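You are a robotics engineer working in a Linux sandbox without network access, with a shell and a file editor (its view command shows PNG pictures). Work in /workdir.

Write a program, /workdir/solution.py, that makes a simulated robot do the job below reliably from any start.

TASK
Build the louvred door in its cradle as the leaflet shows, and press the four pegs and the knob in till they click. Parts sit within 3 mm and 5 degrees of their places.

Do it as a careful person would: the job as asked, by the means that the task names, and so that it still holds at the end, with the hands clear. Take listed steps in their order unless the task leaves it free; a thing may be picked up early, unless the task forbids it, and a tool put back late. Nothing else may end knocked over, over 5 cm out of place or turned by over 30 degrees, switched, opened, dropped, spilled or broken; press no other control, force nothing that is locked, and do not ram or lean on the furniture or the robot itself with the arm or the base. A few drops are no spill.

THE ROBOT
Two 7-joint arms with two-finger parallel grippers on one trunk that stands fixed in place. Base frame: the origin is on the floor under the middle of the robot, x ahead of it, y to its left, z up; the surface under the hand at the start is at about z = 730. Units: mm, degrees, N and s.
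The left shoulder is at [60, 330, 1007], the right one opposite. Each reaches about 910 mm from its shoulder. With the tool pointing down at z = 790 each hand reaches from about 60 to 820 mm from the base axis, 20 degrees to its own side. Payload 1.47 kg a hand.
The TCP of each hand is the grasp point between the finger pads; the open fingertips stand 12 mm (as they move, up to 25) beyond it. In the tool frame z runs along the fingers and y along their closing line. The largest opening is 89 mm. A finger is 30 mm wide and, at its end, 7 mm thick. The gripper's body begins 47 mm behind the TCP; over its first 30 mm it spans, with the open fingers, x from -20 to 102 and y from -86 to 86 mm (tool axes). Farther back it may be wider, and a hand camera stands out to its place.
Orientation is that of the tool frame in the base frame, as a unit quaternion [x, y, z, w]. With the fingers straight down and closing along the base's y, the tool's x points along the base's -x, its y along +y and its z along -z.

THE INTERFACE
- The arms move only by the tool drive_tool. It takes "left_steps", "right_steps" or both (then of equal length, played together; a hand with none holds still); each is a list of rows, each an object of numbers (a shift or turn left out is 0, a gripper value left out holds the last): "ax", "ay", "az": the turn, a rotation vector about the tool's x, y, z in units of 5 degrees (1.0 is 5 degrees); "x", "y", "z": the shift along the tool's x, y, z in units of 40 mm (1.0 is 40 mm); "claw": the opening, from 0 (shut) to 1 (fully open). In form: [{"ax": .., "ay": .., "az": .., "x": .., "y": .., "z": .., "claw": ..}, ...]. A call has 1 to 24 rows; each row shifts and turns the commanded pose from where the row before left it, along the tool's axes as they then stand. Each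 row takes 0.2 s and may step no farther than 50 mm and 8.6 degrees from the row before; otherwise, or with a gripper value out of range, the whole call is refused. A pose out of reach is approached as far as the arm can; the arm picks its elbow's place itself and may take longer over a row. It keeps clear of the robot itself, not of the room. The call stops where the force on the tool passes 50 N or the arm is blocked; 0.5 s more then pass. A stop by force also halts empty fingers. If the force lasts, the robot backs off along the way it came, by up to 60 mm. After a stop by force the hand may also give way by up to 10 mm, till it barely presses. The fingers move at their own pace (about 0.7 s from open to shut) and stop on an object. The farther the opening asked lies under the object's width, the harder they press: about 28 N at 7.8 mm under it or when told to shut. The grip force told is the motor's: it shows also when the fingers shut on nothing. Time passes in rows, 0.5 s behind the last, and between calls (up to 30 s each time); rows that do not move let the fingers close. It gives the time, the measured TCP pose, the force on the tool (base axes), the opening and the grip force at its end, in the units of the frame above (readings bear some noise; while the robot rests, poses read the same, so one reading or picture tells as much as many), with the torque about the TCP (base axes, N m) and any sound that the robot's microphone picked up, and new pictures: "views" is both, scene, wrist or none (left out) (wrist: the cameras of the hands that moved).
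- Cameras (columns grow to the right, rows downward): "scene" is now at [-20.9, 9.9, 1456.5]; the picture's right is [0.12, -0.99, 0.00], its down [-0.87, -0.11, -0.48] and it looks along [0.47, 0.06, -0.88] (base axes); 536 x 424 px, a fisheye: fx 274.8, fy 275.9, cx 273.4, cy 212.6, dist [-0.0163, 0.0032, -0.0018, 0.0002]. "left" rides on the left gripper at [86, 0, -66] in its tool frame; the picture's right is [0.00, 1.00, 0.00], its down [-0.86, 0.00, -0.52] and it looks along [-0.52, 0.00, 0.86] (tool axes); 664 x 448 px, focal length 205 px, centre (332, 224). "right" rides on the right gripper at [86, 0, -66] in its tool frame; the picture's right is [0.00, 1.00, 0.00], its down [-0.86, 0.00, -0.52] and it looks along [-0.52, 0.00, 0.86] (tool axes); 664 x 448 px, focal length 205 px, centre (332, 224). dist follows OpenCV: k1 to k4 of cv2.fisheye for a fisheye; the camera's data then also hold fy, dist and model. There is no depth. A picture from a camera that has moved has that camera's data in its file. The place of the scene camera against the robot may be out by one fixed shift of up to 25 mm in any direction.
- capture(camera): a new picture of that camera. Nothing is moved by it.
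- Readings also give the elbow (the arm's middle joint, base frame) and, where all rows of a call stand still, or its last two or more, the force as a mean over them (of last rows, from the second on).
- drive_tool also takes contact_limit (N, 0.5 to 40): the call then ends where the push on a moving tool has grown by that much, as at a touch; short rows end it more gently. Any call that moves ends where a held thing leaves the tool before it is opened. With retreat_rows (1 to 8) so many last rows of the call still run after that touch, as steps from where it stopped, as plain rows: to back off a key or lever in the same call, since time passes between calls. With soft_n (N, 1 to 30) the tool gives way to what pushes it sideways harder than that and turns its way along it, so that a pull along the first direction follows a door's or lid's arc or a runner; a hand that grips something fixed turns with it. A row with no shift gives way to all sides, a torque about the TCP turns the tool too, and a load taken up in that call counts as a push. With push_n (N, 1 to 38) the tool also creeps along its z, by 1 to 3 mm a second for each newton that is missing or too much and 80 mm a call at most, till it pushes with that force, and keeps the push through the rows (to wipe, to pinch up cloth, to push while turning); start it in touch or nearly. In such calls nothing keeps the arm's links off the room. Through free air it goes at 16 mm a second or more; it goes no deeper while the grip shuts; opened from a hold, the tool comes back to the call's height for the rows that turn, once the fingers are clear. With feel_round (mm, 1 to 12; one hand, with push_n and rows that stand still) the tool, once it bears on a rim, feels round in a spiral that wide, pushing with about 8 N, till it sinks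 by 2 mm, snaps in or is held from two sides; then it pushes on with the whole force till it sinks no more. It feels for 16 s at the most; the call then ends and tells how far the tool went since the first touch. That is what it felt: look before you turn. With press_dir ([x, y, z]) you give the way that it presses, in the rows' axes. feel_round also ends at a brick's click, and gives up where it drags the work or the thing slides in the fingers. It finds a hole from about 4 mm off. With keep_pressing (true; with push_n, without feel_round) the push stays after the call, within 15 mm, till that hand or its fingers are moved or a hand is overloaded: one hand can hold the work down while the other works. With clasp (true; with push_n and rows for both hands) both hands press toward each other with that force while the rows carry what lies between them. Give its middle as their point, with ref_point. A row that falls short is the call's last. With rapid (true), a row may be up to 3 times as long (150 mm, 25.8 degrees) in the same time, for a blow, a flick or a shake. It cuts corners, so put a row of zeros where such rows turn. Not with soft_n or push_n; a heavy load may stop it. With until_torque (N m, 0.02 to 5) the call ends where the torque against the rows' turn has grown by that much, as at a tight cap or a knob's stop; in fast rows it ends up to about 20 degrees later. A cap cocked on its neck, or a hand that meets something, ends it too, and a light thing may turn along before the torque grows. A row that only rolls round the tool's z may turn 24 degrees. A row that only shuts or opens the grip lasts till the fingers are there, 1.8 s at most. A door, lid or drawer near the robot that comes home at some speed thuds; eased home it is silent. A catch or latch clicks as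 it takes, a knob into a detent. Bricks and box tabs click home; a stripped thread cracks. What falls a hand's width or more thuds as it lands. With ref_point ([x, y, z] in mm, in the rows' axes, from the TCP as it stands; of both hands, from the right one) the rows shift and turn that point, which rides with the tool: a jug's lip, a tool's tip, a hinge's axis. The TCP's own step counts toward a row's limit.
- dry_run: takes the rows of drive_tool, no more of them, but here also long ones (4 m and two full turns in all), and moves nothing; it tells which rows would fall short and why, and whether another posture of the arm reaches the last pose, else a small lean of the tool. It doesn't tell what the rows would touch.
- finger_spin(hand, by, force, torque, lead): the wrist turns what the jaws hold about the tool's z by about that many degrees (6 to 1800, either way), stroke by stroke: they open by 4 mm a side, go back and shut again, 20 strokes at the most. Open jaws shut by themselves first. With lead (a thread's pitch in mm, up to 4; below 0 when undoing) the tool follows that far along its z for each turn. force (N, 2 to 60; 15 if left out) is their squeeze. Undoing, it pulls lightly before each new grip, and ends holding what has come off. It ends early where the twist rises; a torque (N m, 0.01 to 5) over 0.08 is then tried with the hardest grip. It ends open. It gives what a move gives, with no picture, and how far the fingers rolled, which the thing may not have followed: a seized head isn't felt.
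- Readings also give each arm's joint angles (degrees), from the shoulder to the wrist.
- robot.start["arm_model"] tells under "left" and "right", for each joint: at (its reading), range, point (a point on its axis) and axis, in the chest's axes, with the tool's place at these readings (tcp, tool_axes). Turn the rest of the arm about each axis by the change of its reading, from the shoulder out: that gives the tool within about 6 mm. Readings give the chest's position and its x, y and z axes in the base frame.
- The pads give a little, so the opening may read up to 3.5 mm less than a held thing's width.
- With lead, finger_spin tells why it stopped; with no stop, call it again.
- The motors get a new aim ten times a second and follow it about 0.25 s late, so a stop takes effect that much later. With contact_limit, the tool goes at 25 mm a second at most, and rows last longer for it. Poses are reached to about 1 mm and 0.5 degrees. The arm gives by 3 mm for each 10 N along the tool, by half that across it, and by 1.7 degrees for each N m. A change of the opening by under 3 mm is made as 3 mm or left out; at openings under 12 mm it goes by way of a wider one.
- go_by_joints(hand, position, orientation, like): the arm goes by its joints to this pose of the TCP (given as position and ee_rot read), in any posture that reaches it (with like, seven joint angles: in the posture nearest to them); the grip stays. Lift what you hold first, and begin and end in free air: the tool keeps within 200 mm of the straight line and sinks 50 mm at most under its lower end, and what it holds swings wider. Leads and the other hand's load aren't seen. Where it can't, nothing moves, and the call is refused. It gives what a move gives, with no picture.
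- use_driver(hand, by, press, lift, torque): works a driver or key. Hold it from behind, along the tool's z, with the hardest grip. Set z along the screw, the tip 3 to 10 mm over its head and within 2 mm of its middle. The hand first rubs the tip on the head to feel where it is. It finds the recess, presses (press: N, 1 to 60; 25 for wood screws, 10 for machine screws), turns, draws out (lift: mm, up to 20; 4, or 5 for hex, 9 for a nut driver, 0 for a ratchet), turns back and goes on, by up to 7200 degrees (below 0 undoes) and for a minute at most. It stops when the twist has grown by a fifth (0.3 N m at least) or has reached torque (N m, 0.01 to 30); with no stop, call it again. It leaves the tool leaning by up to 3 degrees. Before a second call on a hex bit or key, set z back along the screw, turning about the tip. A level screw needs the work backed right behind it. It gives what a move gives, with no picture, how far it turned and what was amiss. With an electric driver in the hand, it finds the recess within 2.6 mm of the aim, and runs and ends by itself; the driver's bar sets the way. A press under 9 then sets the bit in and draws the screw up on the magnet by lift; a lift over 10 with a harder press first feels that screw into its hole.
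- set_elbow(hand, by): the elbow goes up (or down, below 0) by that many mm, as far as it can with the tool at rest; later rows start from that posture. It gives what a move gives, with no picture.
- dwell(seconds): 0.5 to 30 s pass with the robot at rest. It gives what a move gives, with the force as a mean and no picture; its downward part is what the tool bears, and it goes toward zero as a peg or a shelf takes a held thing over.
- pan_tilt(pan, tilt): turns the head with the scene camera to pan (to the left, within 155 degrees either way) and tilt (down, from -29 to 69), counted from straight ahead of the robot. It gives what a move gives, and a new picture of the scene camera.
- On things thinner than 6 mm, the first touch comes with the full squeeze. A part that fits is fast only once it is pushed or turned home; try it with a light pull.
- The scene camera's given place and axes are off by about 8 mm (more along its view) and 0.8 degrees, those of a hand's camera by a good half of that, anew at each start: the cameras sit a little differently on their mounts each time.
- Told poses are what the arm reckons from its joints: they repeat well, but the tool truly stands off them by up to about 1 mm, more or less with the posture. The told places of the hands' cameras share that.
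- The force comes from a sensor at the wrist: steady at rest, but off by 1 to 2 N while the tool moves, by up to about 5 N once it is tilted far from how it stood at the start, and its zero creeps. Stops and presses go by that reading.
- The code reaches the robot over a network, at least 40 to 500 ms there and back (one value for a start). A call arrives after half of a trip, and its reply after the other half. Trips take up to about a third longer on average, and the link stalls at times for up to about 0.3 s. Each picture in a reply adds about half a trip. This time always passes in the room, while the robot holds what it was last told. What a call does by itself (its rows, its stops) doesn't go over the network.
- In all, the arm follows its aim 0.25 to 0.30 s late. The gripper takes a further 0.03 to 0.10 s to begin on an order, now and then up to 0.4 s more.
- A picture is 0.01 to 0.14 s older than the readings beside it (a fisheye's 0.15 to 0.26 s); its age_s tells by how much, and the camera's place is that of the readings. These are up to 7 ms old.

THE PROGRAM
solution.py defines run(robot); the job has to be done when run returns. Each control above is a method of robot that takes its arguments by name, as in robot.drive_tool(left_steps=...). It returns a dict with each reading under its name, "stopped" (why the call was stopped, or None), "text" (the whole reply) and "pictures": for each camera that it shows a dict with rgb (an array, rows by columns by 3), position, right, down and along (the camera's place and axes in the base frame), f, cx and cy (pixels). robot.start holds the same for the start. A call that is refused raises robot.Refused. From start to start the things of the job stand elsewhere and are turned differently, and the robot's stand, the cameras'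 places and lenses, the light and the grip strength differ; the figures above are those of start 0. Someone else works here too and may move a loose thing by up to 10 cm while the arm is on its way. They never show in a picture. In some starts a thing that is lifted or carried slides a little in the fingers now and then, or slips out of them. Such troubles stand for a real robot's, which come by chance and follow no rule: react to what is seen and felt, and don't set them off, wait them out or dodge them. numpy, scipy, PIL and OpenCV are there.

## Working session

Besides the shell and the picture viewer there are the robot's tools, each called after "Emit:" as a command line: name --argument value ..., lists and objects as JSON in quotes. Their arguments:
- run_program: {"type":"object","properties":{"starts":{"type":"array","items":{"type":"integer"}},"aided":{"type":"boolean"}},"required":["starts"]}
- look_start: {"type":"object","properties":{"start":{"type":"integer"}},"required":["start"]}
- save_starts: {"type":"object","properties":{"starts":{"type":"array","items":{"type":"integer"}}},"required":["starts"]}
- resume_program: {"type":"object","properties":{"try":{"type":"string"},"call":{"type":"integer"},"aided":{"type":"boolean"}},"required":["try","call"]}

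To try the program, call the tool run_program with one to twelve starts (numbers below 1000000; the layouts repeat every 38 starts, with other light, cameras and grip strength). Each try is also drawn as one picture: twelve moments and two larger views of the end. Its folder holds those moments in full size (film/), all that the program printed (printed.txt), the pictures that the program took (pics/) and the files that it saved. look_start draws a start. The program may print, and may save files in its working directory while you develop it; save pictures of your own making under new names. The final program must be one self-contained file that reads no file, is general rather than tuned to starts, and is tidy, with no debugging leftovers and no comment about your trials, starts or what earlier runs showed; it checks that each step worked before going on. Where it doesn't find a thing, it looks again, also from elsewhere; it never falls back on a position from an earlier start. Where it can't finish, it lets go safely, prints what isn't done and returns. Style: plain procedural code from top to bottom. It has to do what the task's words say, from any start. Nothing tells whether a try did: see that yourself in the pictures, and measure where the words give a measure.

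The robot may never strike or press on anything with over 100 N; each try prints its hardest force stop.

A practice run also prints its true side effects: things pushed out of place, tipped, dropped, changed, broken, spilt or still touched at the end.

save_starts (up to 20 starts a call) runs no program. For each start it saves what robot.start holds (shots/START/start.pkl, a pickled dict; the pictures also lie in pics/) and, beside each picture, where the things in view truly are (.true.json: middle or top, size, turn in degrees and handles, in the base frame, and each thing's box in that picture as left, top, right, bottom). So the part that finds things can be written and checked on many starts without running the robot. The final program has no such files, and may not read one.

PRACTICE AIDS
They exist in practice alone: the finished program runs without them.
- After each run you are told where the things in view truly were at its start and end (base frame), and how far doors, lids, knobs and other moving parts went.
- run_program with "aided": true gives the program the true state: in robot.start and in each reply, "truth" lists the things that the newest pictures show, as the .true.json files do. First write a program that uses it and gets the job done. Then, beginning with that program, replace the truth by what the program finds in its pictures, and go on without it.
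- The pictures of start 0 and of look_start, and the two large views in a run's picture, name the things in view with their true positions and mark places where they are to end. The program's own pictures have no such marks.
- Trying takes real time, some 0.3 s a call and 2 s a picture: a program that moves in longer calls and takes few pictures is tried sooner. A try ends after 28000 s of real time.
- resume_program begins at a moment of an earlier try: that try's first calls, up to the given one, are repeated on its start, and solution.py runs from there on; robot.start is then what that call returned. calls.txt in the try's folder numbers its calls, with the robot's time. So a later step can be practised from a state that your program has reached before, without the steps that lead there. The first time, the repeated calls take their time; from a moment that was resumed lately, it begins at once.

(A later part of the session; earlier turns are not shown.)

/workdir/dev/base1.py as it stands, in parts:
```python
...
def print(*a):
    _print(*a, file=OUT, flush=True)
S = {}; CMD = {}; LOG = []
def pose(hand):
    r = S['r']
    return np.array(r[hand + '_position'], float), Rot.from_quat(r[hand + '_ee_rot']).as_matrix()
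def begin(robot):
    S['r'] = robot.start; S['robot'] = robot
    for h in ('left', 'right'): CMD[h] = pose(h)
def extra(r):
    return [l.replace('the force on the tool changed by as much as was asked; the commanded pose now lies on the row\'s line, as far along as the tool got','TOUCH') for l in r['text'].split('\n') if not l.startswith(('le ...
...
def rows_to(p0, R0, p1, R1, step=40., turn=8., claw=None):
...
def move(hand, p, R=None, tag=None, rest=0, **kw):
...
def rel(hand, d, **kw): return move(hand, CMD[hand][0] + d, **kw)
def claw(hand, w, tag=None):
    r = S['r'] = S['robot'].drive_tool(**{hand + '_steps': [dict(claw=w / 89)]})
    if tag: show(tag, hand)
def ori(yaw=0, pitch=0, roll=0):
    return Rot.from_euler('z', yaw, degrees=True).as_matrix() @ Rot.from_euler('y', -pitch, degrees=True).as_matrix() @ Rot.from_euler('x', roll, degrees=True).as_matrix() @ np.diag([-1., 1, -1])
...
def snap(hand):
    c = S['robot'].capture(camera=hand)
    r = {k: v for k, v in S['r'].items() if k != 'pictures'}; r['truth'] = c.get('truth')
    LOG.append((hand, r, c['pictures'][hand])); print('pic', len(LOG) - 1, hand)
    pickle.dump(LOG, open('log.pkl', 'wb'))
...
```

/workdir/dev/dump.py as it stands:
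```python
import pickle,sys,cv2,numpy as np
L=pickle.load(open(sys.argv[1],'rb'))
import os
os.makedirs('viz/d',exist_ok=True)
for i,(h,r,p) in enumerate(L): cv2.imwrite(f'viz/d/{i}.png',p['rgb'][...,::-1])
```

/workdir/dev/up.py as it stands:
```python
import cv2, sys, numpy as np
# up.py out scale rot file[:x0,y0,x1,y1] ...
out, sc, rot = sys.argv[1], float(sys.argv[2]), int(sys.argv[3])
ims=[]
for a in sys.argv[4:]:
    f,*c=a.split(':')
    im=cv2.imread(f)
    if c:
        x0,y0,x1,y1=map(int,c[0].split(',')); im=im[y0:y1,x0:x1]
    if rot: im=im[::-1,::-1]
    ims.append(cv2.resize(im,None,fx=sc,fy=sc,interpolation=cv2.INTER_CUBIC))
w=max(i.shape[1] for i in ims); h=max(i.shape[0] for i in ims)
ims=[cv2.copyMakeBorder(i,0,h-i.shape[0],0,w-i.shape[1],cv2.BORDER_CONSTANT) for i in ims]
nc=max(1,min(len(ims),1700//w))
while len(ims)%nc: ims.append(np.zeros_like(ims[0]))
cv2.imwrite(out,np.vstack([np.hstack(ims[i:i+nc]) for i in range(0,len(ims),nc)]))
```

```bash
cd /workdir; cat > dev/e7.py <<'E'
def run(robot):
    begin(robot)
    move('left', [330, 430, 1100], ori(60))
    h = 'right'
    move(h, [440, -80, 1050], ori(-87), claw=0.3)
    move(h, [482, -51, 940], ori(-87))
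    move(h, [482, -51, 891], rest=2, tag='at'); claw(h, 0, 'grip')
    move(h, [482, -51, 990], step=15)
    n = np.array([np.cos(np.radians(35)), np.sin(np.radians(35)), 0]); u = np.array([-n[1], n[0], 0])
    c = np.array([491, 153.8, 969.])
    move(h, c + [-30, -30, 40], ori(-55)); move(h, c + [0, 0, 4], rest=2, tag='over'); snap(h)
    for dn, du in [(a, 0) for a in (-3, -2, -1.5, -1, -0.5, 0, 0.5, 1, 1.5, 2, 3)] + [(0, a) for a in (-3, -2, -1.5, -1, -0.5, 0.5, 1, 1.5, 2, 3)]:
        p = c + dn * n + du * u
        move(h, p + [0, 0, 10]); move(h, p + [0, 0, 4], rest=1); q0 = pose(h)[0] - c
        r = S['r'] = robot.drive_tool(right_steps=rows_to(p + [0, 0, 4], CMD[h][1], p - [0, 0, 18], CMD[h][1], step=3), contact_limit=3)
        q, Q = pose(h); q = q - c
        print(f"{dn:5} {du:5} over n={q0@n:.1f} u={q0@u:.1f} | n={q@n:.1f} u={q@u:.1f} z={q[2]:.1f} F={r['right_force']} M={r['right_moment']} dr={np.degrees(Rot.from_matrix(Q@CMD[h][1].T).as_rotvec())}", r['stopped'] is not None)
        if dn == 0 and du == 0: print(r['text']); snap(h)
        CMD[h] = (np.r_[p[:2], pose(h)[0][2]], CMD[h][1])
        rel(h, [0, 0, 20], step=10)
        q = pose(h)[0]; CMD[h] = (np.r_[p[:2], q[2]], CMD[h][1])
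    snap(h)
E
cat dev/base1.py dev/e7.py > solution.py
```

```text
(no output)
```

Emit:
resume_program --try "008_start0" --call 32 --aided true

```text
start 0: the program ran to its end; ended at 207 s after 95 calls; force stops 0; side effects: door slat1 is still touched; picture: runs/010_start0/film.png
truly, at the start (base frame, mm): hinge stile middle [377.0, 256.0, 763.0], turned -80.0 degrees; knob stile middle [310.0, 244.0, 763.0], turned -80.0 degrees; tenoned rail middle [390.0, -70.0, 820.0], turned -90.0 degrees; tenoned rail middle [401.0, -232.0, 814.0], turned -127.0 degrees; louvre slat middle [482.0, -51.0, 808.0], turned -87.0 degrees; louvre slat middle [485.0, -111.0, 808.0], turned -87.0 degrees; louvre slat middle [488.0, -171.0, 808.0], turned -87.0 degrees; louvre slat middle [552.0, -48.0, 808.0], turned -87.0 degrees; louvre slat middle [555.0, -108.0, 808.0], turned -87.0 degrees; louvre slat middle [558.0, -168.0, 808.0], turned -87.0 degrees; louvre slat middle [622.0, -45.0, 808.0], turned -87.0 degrees; louvre slat middle [625.0, -105.0, 808.0], turned -87.0 degrees; louvre slat middle [628.0, -165.0, 808.0], turned -87.0 degrees; walnut peg middle [276.0, -133.0, 736.0], turned -87.0 degrees; walnut peg middle [279.0, -60.0, 736.0], turned -83.0 degrees; walnut peg middle [320.0, -110.0, 759.0], turned 90.0 degrees
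truly, at the end (base frame, mm): hinge stile middle [491.0, 210.0, 797.0], turned -90.0 degrees; knob stile middle [310.0, 244.0, 763.0], turned -80.0 degrees; tenoned rail middle [390.0, -70.0, 820.0], turned -90.0 degrees; tenoned rail middle [401.0, -232.0, 814.0], turned -127.0 degrees; louvre slat middle [489.0, 156.0, 906.0], turned -55.0 degrees; louvre slat middle [485.0, -111.0, 808.0], turned -87.0 degrees; louvre slat middle [488.0, -171.0, 808.0], turned -87.0 degrees; louvre slat middle [552.0, -48.0, 808.0], turned -87.0 degrees; louvre slat middle [555.0, -108.0, 808.0], turned -87.0 degrees; louvre slat middle [558.0, -168.0, 808.0], turned -87.0 degrees; louvre slat middle [622.0, -45.0, 808.0], turned -87.0 degrees; louvre slat middle [625.0, -105.0, 808.0], turned -87.0 degrees; louvre slat middle [628.0, -165.0, 808.0], turned -87.0 degrees; walnut peg middle [276.0, -133.0, 736.0], turned -87.0 degrees; walnut peg middle [279.0, -60.0, 736.0], turned -83.0 degrees; walnut peg middle [320.0, -110.0, 759.0], turned 90.0 degrees
```

```bash
cd /workdir; cut -c1-260 runs/010_start0/out.txt; python3 dev/dump.py runs/010_start0/log.pkl; python3 dev/up.py viz/a.png 2 1 viz/d/{0,1}.png:130,20,530,400
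```

```text
at t=90.5 [482.  -51.5 890.7] F=[0.0, -0.3, 0.6] M=[0.03, -0.01, 0.01] w=26.8/0.0 dp=[ 0.  -0.5 -0.3] dr=[-0.07 -0.25 -0.25]
grip t=91.9 [482.  -51.4 890.8] F=[0.0, -0.3, 0.4] M=[0.04, 0.0, 0.01] w=6.0/27.4 dp=[ 0.  -0.4 -0.2] dr=[-0.07 -0.25 -0.08]
over t=97.4 [491.1 153.8 972.2] F=[0.0, 0.0, 0.5] M=[0.0, 0.0, 0.0] w=6.0/26.9 dp=[ 0.1  0.  -0.8] dr=[ 0.05 -0.15 -0.18]
pic 0 right
   -3     0 over n=-2.6 u=-0.5 | n=-2.5 u=-0.6 z=-0.1 F=[0.7, 0.0, 0.8] M=[0.0, 0.08, 0.01] dr=[-0.06 -0.36 -0.18] True
   -2     0 over n=-1.7 u=-0.0 | n=-1.7 u=-0.3 z=0.0 F=[0.5, -0.2, 1.5] M=[0.05, 0.03, 0.01] dr=[ 0.05  0.1  -0.18] True
 -1.5     0 over n=-1.3 u=-0.3 | n=-1.1 u=-0.6 z=-18.1 F=[-0.2, 0.0, 0.6] M=[0.06, -0.11, 0.01] dr=[ 0.05  0.1  -0.18] False
   -1     0 over n=-0.8 u=0.4 | n=-0.4 u=-0.4 z=-18.1 F=[0.2, -0.1, 1.3] M=[0.01, -0.02, 0.01] dr=[ 0.05  0.1  -0.18] False
 -0.5     0 over n=-0.5 u=-0.0 | n=-0.1 u=-0.0 z=-17.9 F=[0.1, -0.1, 1.6] M=[-0.01, 0.0, 0.01] dr=[ 0.05  0.1  -0.18] False
    0     0 over n=0.1 u=-0.1 | n=0.2 u=-0.4 z=-17.9 F=[0.0, -0.3, 1.1] M=[0.01, 0.0, 0.02] dr=[ 0.05  0.1  -0.18] False
clock: 129.2
left_position: [330.5, 429.6, 1100.3]
left_ee_rot: [-0.501, 0.866, -0.001, 0.0]
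left_force: [-0.2, -0.3, 0.2]
left_moment: [0.05, -0.02, 0.01]
left_grip_width: 88.8
left_finger_force: 0.0
left_joint angles: [6.2, -38.8, -17.2, 126.8, -10.6, 90.6, -127.3]
left_elbow: [-82.2, 361.0, 1267.0]
right_position: [491.4, 153.6, 951.1]
right_ee_rot: [0.463, 0.886, 0.0, -0.001]
right_force: [0.0, -0.3, 1.1]
right_moment: [0.01, 0.0, 0.02]
right_grip_width: 6.0
right_finger_force: 27.4
right_joint angles: [50.3, 37.9, -3.3, 66.3, 2.2, 75.9, -77.6]
right_elbow: [204.1, -161.9, 1206.2]
right joints allow a turn about the tool's z of: [270.0, -100.0]
chest position: [-0.2, 0.1, 1007.0]
chest axes: [[1.0, 0.0, 0.0], [0.0, 1.0, 0.0], [0.0, 0.0, 1.0]]
head pan, tilt: [7.0, 61.6]
pic 1 right
  0.5     0 over n=0.5 u=-0.3 | n=1.1 u=-0.5 z=-1.9 F=[-0.1, 0.6, -0.1] M=[-0.09, -0.03, 0.01] dr=[ 0.05  0.1  -0.18] True
    1     0 over n=0.6 u=-0.3 | n=1.3 u=-0.2 z=-2.5 F=[-0.2, -0.3, 0.4] M=[-0.01, 0.0, 0.01] dr=[ 0.05  0.1  -0.18] True
  1.5     0 over n=1.8 u=-0.0 | n=2.3 u=-0.2 z=-2.7 F=[0.5, 0.0, 0.2] M=[-0.04, 0.06, 0.01] dr=[ 0.05  0.1  -0.18] True
    2     0 over n=1.8 u=0.2 | n=2.5 u=-0.1 z=-2.2 F=[-0.3, -0.2, 0.6] M=[-0.04, -0.02, 0.02] dr=[ 0.05  0.1  -0.18] True
    3     0 over n=3.1 u=-0.2 | n=3.2 u=-0.3 z=-1.4 F=[-0.1, 0.0, 0.4] M=[-0.01, -0.03, 0.01] dr=[ 0.05  0.1  -0.18] True
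    0    -3 over n=0.3 u=-2.7 | n=-0.2 u=-2.9 z=-1.1 F=[-0.3, -0.1, 0.6] M=[0.06, 0.02, 0.01] dr=[ 0.36  0.2  -0.18] True
    0    -2 over n=0.3 u=-2.2 | n=0.9 u=-1.6 z=-2.2 F=[0.2, -0.2, 0.1] M=[0.01, 0.0, 0.0] dr=[ 0.05  0.1  -0.03] True
    0  -1.5 over n=0.4 u=-1.7 | n=0.4 u=-2.1 z=-18.0 F=[0.2, -0.1, 1.0] M=[0.02, 0.02, 0.0] dr=[ 0.05  0.1  -0.03] False
    0    -1 over n=0.4 u=-1.0 | n=0.8 u=-1.5 z=-2.7 F=[0.5, 0.0, 0.4] M=[-0.09, 0.01, 0.0] dr=[ 0.05  0.1  -0.03] True
    0  -0.5 over n=0.1 u=-0.8 | n=0.7 u=-1.4 z=-2.6 F=[0.0, -0.2, 0.3] M=[-0.09, -0.06, 0.0] dr=[ 0.05  0.1  -0.03] True
    0   0.5 over n=-0.3 u=-0.2 | n=0.3 u=-0.6 z=-1.8 F=[-0.1, 0.0, 0.7] M=[-0.13, -0.07, 0.01] dr=[-0.1   0.05 -0.03] True
    0     1 over n=0.5 u=0.5 | n=0.9 u=0.8 z=-1.3 F=[0.1, -0.4, -0.1] M=[0.07, 0.01, 0.0] dr=[ 0.11  0.2  -0.03] True
    0   1.5 over n=0.0 u=0.9 | n=0.6 u=0.0 z=-2.4 F=[0.3, -0.1, 0.0] M=[-0.11, -0.02, 0.01] dr=[ 0.05  0.1  -0.03] True
    0     2 over n=0.3 u=1.4 | n=0.8 u=1.4 z=-0.9 F=[0.3, -0.3, 0.5] M=[-0.03, -0.03, 0.0] dr=[-0.1   0.05 -0.03] True
    0     3 over n=0.3 u=2.9 | n=0.8 u=3.1 z=0.0 F=[0.5, -0.5, 0.7] M=[0.07, 0.02, 0.01] dr=[ 0.15  0.05 -0.03] True
pic 2 right
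```

View /workdir/viz/a.png

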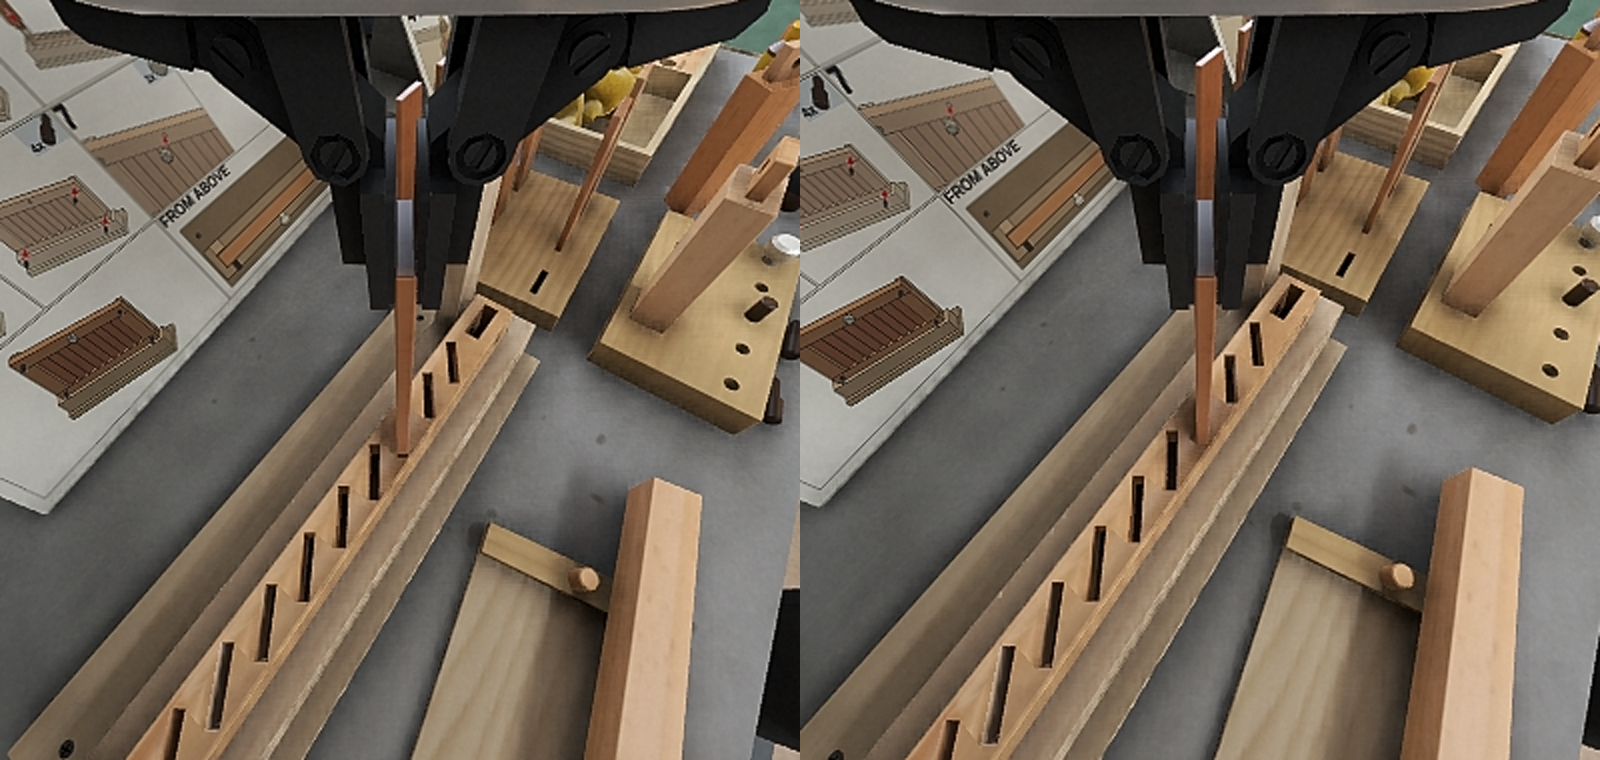

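```bash
cd /workdir; cat > dev/e8.py <<'E'
def run(robot):
    begin(robot)
    h = 'right'; R = ori(-55); CMD[h] = (CMD[h][0], pose(h)[1])
    n = np.array([np.cos(np.radians(35)), np.sin(np.radians(35)), 0]); u = np.array([-n[1], n[0], 0])
    c = np.array([491, 153.8, 969.]) - 0.5 * n - 0.5 * u
    def rep(tag):
        r = S['r']; q, Q = pose(h); q = q - c
        print(f"{tag} t={r['clock']} n={q@n:.1f} u={q@u:.1f} z={q[2]:.1f} F={r['right_force']} M={r['right_moment']} dr={np.degrees(Rot.from_matrix(Q@R.T).as_rotvec())}", r['stopped'] is not None)
    def up():
        q = pose(h)[0]; CMD[h] = (q, pose(h)[1]); move(h, np.r_[q[:2], 979], R, step=10, rest=1); CMD[h] = pose(h)
    for dn, du in [(0, 0), (1.5, 0), (2.5, 0), (-1.5, 0), (-2.5, 0), (0, 2), (0, -2), (0, 3), (0, -3)]:
        p = c + dn * n + du * u
        move(h, p + [0, 0, 10], R); move(h, p + [0, 0, 4], rest=1); rep(f'{dn} {du} over')
        S['r'] = robot.drive_tool(right_steps=rows_to(p + [0, 0, 4], R, p - [0, 0, 30], R, step=3), contact_limit=10); rep('   push')
        up()
    for dn, du in [(2.5, 0), (-2.5, 1), (1, 3), (-1.5, -3)]:
        p = c + dn * n + du * u
        move(h, p + [0, 0, 10], R); move(h, p + [0, 0, 2], rest=1); rep(f'{dn} {du} over')
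        S['r'] = robot.drive_tool(right_steps=[{}], push_n=6, feel_round=4); rep('   feel'); print(extra(S['r']))
        if du != -3: up()
    CMD[h] = pose(h)
    claw(h, 14); rep('open'); snap(h)
    rel(h, [0, 0, 40], rest=2); snap(h)
E
cat dev/base1.py dev/e8.py > solution.py
```

```text
(no output)
```

Emit:
resume_program --try "010_start0" --call 41 --aided true

```text
start 0: the program ran to its end; ended at 212 s after 55 calls; force stops 0; side effects: none; picture: runs/011_start0/film.png
truly, at the start (base frame, mm): hinge stile middle [377.0, 256.0, 763.0], turned -80.0 degrees; knob stile middle [310.0, 244.0, 763.0], turned -80.0 degrees; tenoned rail middle [390.0, -70.0, 820.0], turned -90.0 degrees; tenoned rail middle [401.0, -232.0, 814.0], turned -127.0 degrees; louvre slat middle [482.0, -51.0, 808.0], turned -87.0 degrees; louvre slat middle [485.0, -111.0, 808.0], turned -87.0 degrees; louvre slat middle [488.0, -171.0, 808.0], turned -87.0 degrees; louvre slat middle [552.0, -48.0, 808.0], turned -87.0 degrees; louvre slat middle [555.0, -108.0, 808.0], turned -87.0 degrees; louvre slat middle [558.0, -168.0, 808.0], turned -87.0 degrees; louvre slat middle [622.0, -45.0, 808.0], turned -87.0 degrees; louvre slat middle [625.0, -105.0, 808.0], turned -87.0 degrees; louvre slat middle [628.0, -165.0, 808.0], turned -87.0 degrees; walnut peg middle [276.0, -133.0, 736.0], turned -87.0 degrees; walnut peg middle [279.0, -60.0, 736.0], turned -83.0 degrees; walnut peg middle [320.0, -110.0, 759.0], turned 90.0 degrees
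truly, at the end (base frame, mm): hinge stile middle [492.0, 209.0, 797.0], turned -90.0 degrees; knob stile middle [310.0, 244.0, 763.0], turned -80.0 degrees; tenoned rail middle [390.0, -70.0, 820.0], turned -90.0 degrees; tenoned rail middle [401.0, -232.0, 814.0], turned -127.0 degrees; louvre slat middle [492.0, 153.0, 868.0], turned -55.0 degrees; louvre slat middle [485.0, -111.0, 808.0], turned -87.0 degrees; louvre slat middle [488.0, -171.0, 808.0], turned -87.0 degrees; louvre slat middle [552.0, -48.0, 808.0], turned -87.0 degrees; louvre slat middle [555.0, -108.0, 808.0], turned -87.0 degrees; louvre slat middle [558.0, -168.0, 808.0], turned -87.0 degrees; louvre slat middle [622.0, -45.0, 808.0], turned -87.0 degrees; louvre slat middle [625.0, -105.0, 808.0], turned -87.0 degrees; louvre slat middle [628.0, -165.0, 808.0], turned -87.0 degrees; walnut peg middle [276.0, -133.0, 736.0], turned -87.0 degrees; walnut peg middle [279.0, -60.0, 736.0], turned -83.0 degrees; walnut peg middle [320.0, -110.0, 759.0], turned 90.0 degrees
```

```bash
cd /workdir; sed -n 30,45p runs/010_start0/calls.txt; cut -c1-260 runs/011_start0/out.txt
```

```text
30 79.2 s capture
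31 81.7 s drive_tool
32 82.0 s capture
33 84.4 s drive_tool
34 87.4 s drive_tool
35 89.0 s drive_tool
36 90.5 s drive_tool
37 91.9 s drive_tool
38 94.0 s drive_tool
39 95.8 s drive_tool
40 97.4 s drive_tool
41 97.6 s capture
42 98.7 s drive_tool
43 99.9 s drive_tool
44 101.3 s drive_tool
45 102.6 s drive_tool
0 0 over t=99.9 n=-0.2 u=-0.5 z=3.9 F=[0.3, 0.0, 0.3] M=[-0.01, 0.04, 0.02] dr=[0.   0.26 0.33] False
   push t=103.2 n=1.1 u=0.2 z=-18.2 F=[-0.1, -0.1, 0.9] M=[-0.02, -0.13, 0.01] dr=[-0.15  0.21  0.33] True
1.5 0 over t=106.9 n=1.3 u=-0.2 z=3.5 F=[0.3, -0.2, 0.0] M=[0.02, 0.05, 0.0] dr=[ 0.05  0.1  -0.18] False
   push t=110.1 n=1.7 u=-0.1 z=-18.1 F=[-0.1, -0.5, 1.2] M=[-0.02, 0.02, 0.0] dr=[ 0.2  -0.11 -0.18] True
2.5 0 over t=113.8 n=2.6 u=0.4 z=3.5 F=[0.0, 0.1, 0.3] M=[-0.01, 0.0, 0.0] dr=[ 0.25 -0.26 -0.18] False
   push t=115.9 n=2.9 u=0.1 z=-2.4 F=[-0.8, -0.4, 1.0] M=[-0.07, 0.03, 0.01] dr=[ 0.2  -0.11 -0.18] True
-1.5 0 over t=119.4 n=-1.5 u=-0.2 z=4.2 F=[-0.1, 0.2, 0.3] M=[-0.03, -0.03, 0.01] dr=[-0.31  0.16  0.33] False
   push t=121.3 n=-0.9 u=0.0 z=-0.4 F=[0.0, -0.6, 1.6] M=[0.02, -0.03, 0.01] dr=[-0.31  0.16  0.33] True
-2.5 0 over t=124.8 n=-2.5 u=0.3 z=3.9 F=[-0.2, -0.3, 0.5] M=[0.04, -0.03, 0.01] dr=[ 0.31 -0.16 -0.18] False
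   push t=126.8 n=-1.7 u=-0.3 z=-0.4 F=[-0.2, 0.3, 1.6] M=[-0.06, 0.01, 0.0] dr=[ 0.56 -0.42 -0.18] True
0 2 over t=130.3 n=-0.0 u=2.3 z=4.1 F=[-0.2, -0.1, 0.6] M=[0.01, -0.04, 0.0] dr=[-0.1   0.05 -0.18] False
   push t=132.5 n=0.9 u=1.4 z=-2.4 F=[0.5, -0.4, 0.7] M=[-0.1, -0.11, 0.0] dr=[-0.15 -0.05 -0.18] True
0 -2 over t=136.0 n=0.3 u=-2.3 z=4.2 F=[-0.2, 0.3, 0.4] M=[-0.05, -0.02, 0.0] dr=[-0.1   0.05  0.33] False
   push t=138.1 n=1.1 u=-2.3 z=-0.5 F=[-0.3, 0.2, 1.1] M=[0.01, -0.06, 0.01] dr=[ 0.26 -0.    0.33] True
0 3 over t=141.6 n=0.0 u=2.6 z=4.1 F=[-0.2, 0.2, 0.1] M=[-0.04, -0.05, 0.01] dr=[0.05 0.1  0.23] False
   push t=143.8 n=0.1 u=1.7 z=-2.6 F=[-0.1, -0.7, 1.2] M=[-0.08, -0.15, 0.01] dr=[ 0.1  -0.31  0.08] True
0 -3 over t=147.3 n=0.2 u=-2.9 z=4.1 F=[0.1, -0.1, 0.6] M=[0.01, 0.01, 0.0] dr=[ 0.15 -0.21 -0.28] False
   push t=149.4 n=0.8 u=-2.6 z=-1.0 F=[-0.2, 0.0, 0.4] M=[-0.05, 0.02, 0.01] dr=[ 0.15 -0.46 -0.44] True
2.5 0 over t=152.9 n=3.0 u=-0.1 z=1.4 F=[-0.6, -0.2, 0.3] M=[0.01, -0.1, 0.0] dr=[ 0.1  -0.05  0.08] False
   feel t=157.9 n=2.0 u=0.3 z=-18.8 F=[-0.1, -0.2, 0.7] M=[-0.03, 0.02, 0.01] dr=[0.   0.26 0.38] True
['the right tool went since the first touch: [-0.9, -0.4, -17.0]', 'stopped in row 1 (right hand): it sank and bears again, or is held from two sides; the commanded pose is now the measured one']
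-2.5 1 over t=161.6 n=-1.9 u=0.4 z=1.5 F=[-0.5, -0.2, 0.6] M=[0.04, -0.09, 0.02] dr=[ 0.15  0.05 -0.13] False
   feel t=178.7 n=-5.6 u=1.0 z=-19.1 F=[0.8, 0.1, 1.4] M=[0.04, 0.01, 0.01] dr=[ 0.78 -2.47 -0.08] True
['the right tool went since the first touch: [-3.8, -1.4, -18.1]', 'stopped in row 1 (right hand): it sank and bears again, or is held from two sides; the commanded pose is now the measured one']
1 3 over t=182.5 n=1.1 u=3.4 z=2.2 F=[0.0, -0.1, 0.3] M=[0.0, 0.0, 0.01] dr=[ 0.    0.   -0.03] False
   feel t=200.2 n=1.7 u=4.1 z=-4.5 F=[-0.7, -0.5, 6.8] M=[0.09, 0.02, -0.01] dr=[ 0.3  -0.16 -0.03] False
['the right tool went since the first touch: [-0.3, 0.9, -2.0]']
-1.5 -3 over t=203.9 n=-1.3 u=-3.3 z=2.6 F=[0.0, 0.4, 0.2] M=[-0.07, -0.01, 0.0] dr=[ 0.15 -0.21  0.08] False
   feel t=208.4 n=0.2 u=-2.6 z=-22.4 F=[-0.2, -0.1, 1.0] M=[-0.06, 0.04, 0.01] dr=[0.41 0.04 0.08] True
['the right tool went since the first touch: [1.1, 0.4, -16.2]', 'stopped in row 1 (right hand): it sank and bears again, or is held from two sides; the commanded pose is now the measured one']
open t=209.6 n=0.2 u=-2.6 z=-22.5 F=[-0.1, 0.1, 0.5] M=[-0.02, -0.03, 0.01] dr=[0.41 0.04 0.08] False
pic 0 right
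pic 1 right
```

```bash
cd /workdir
python3 dev/dump.py runs/011_start0/log.pkl; python3 dev/up.py viz/a.png 2.5 1 viz/d/{0,1}.png:180,100,480,400; cat runs/010_start0/film/* 2>/dev/null | head -0; ls runs/011_start0 runs/011_start0/film
```

```text
runs/011_start0:
calls.txt
film
film.png
log.pkl
out.txt
pics
printed.txt
solution.py

runs/011_start0/film:
00_82s.png
01_87s.png
02_100s.png
03_106s.png
04_112s.png
05_125s.png
06_132s.png
07_147s.png
08_158s.png
09_179s.png
10_211s.png
11_212s.png
```

View /workdir/viz/a.png

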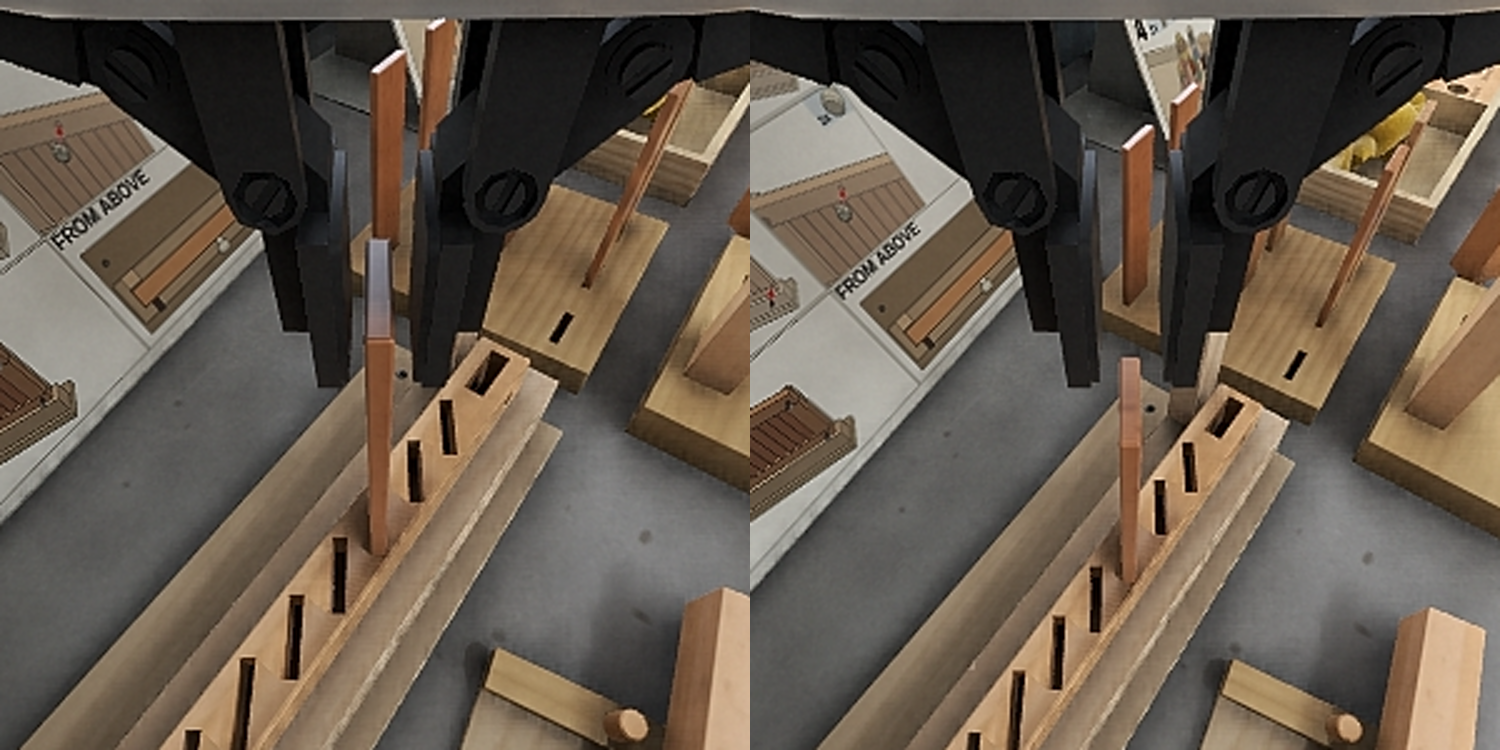

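```bash
cd /workdir; cat > dev/e9lib.py <<'E'
def vec(a): return np.array([np.cos(np.radians(a)), np.sin(np.radians(a)), 0])
Z = np.array([0, 0, 1.])
def insert(h, tip, R, L, depth, n, u, lim=8, pat=((0,0),(1,0),(-1,0),(0,1.3),(0,-1.3),(1,1.3),(-1,-1.3),(1,-1.3),(-1,1.3),(2,0),(-2,0),(2,1.3),(-2,-1.3),(2,-1.3),(-2,1.3),(0,2.6),(0,-2.6))):
    t = R.T @ (-L * Z)
    for dn, du in pat:
        goal = tip + dn * n + du * u
        p = goal + L * Z
        for k in range(3):
            move(h, p + 12 * Z, R); move(h, p + 4 * Z, step=4, rest=1)
            q, Q = pose(h); e = goal - (q + Q @ t); e[2] = 0
            if np.linalg.norm(e) < 0.5: break
            p = p + e * 0.8
        r = S['r'] = S['robot'].drive_tool(**{h + '_steps': rows_to(p + 4 * Z, R, p - (depth + 4) * Z, R, step=3)}, contact_limit=lim)
        q, Q = pose(h); d = q + Q @ t - tip
        print(f"   try {dn},{du} k={k} e={np.linalg.norm(e):.1f} -> n={d@n:.1f} u={d@u:.1f} z={d[2]:.1f} F={r[h+'_force']} M={r[h+'_moment']}")
        CMD[h] = (np.r_[p[:2], q[2]], R)
        if d[2] < -depth + 5: return d
    return None
def park(h): 
    s = 1 if h == 'left' else -1
    p = CMD[h][0].copy(); p[2] = max(p[2], 1040); move(h, p)
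    move(h, [330, 430 * s, 1100], ori(60 * s))
def carry(h, src, yaw0, top, L, tip, yaw1, depth, w, n, u, g=13, mid=None):
    tcpz = top + 25 - g; L = L + 25 - g
    move(h, [src[0], src[1], 1040], ori(yaw0), claw=(w + 18) / 89)
    move(h, [src[0], src[1], tcpz + 30]); move(h, [src[0], src[1], tcpz], rest=2); claw(h, 0, 'grip')
    move(h, [src[0], src[1], tcpz + 40], step=15); move(h, [src[0], src[1], 1130])
    move(h, np.r_[tip[:2], 1130], ori(yaw1))
    d = insert(h, tip, CMD[h][1], L, depth, n, u)
    claw(h, max(12.2, w + 6), 'open'); rel(h, 40 * Z, step=10, rest=2, tag='up'); 
    return d
E
cat > dev/e9.py <<'E'
def run(robot):
    begin(robot)
    n, u = vec(35), vec(125); X, Y = vec(0), vec(90)
    c = np.array([491, 209.6, 814.])
    park('right')
    carry('left', (390, -70), 90, 904, 168, c + 150 * Y, 90, 24, 10, X, Y, g=15); snap('left'); park('left')
    carry('right', (401.3, -232), -127, 898, 168, c - 150 * Y, -90, 24, 10, X, Y, g=15); snap('right'); park('right')
    for i, s in zip((8, 7, 6, 5), ((482, -51), (552, -48), (485, -111), (622, -45))):
        print('slot', i); carry('left', s, 93, 881, 145, c + (i - 4) * 28 * Y, 125, 18, 6, n, u, g=11)
    snap('left'); park('left')
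    for i, s in zip((4, 3, 2, 1, 0), ((488, -171), (555, -108), (558, -168), (625, -105), (628, -165))):
        print('slot', i); carry('right', s, -87, 881, 145, c + (i - 4) * 28 * Y, -55, 18, 6, n, u, g=11)
    snap('right'); park('right')
E
cat dev/base1.py dev/e9lib.py dev/e9.py > solution.py
```

```text
(no output)
```

Emit:
resume_program --try "008_start0" --call 32 --aided true

```text
start 0: the program ran to its end; ended at 1112 s after 729 calls; force stops 0; side effects: none; picture: runs/012_start0/film.png
truly, at the start (base frame, mm): hinge stile middle [377.0, 256.0, 763.0], turned -80.0 degrees; knob stile middle [310.0, 244.0, 763.0], turned -80.0 degrees; tenoned rail middle [390.0, -70.0, 820.0], turned -90.0 degrees; tenoned rail middle [401.0, -232.0, 814.0], turned -127.0 degrees; louvre slat middle [482.0, -51.0, 808.0], turned -87.0 degrees; louvre slat middle [485.0, -111.0, 808.0], turned -87.0 degrees; louvre slat middle [488.0, -171.0, 808.0], turned -87.0 degrees; louvre slat middle [552.0, -48.0, 808.0], turned -87.0 degrees; louvre slat middle [555.0, -108.0, 808.0], turned -87.0 degrees; louvre slat middle [558.0, -168.0, 808.0], turned -87.0 degrees; louvre slat middle [622.0, -45.0, 808.0], turned -87.0 degrees; louvre slat middle [625.0, -105.0, 808.0], turned -87.0 degrees; louvre slat middle [628.0, -165.0, 808.0], turned -87.0 degrees; walnut peg middle [276.0, -133.0, 736.0], turned -87.0 degrees; walnut peg middle [279.0, -60.0, 736.0], turned -83.0 degrees; walnut peg middle [320.0, -110.0, 759.0], turned 90.0 degrees
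truly, at the end (base frame, mm): hinge stile middle [493.0, 199.0, 797.0], turned -92.0 degrees; knob stile middle [310.0, 244.0, 763.0], turned -80.0 degrees; tenoned rail middle [491.0, 459.0, 775.0], turned 89.0 degrees; tenoned rail middle [628.0, 121.0, 744.0], turned 164.0 degrees; louvre slat middle [496.0, 311.0, 868.0], turned -57.0 degrees; louvre slat middle [495.0, 255.0, 868.0], turned -57.0 degrees; louvre slat middle [424.0, 215.0, 741.0], turned -172.0 degrees; louvre slat middle [495.0, 283.0, 868.0], turned -57.0 degrees; louvre slat middle [384.0, 265.0, 739.0], turned -176.0 degrees; louvre slat middle [610.0, 202.0, 744.0], turned -28.0 degrees; louvre slat middle [494.0, 227.0, 868.0], turned -57.0 degrees; louvre slat middle [600.0, 148.0, 749.0], turned -16.0 degrees; walnut peg middle [276.0, -133.0, 736.0], turned -87.0 degrees; walnut peg middle [279.0, -60.0, 736.0], turned -83.0 degrees; walnut peg middle [312.0, -229.0, 736.0], turned -172.0 degrees; white knob middle [320.0, -186.0, 766.0], turned 90.0 degrees
```

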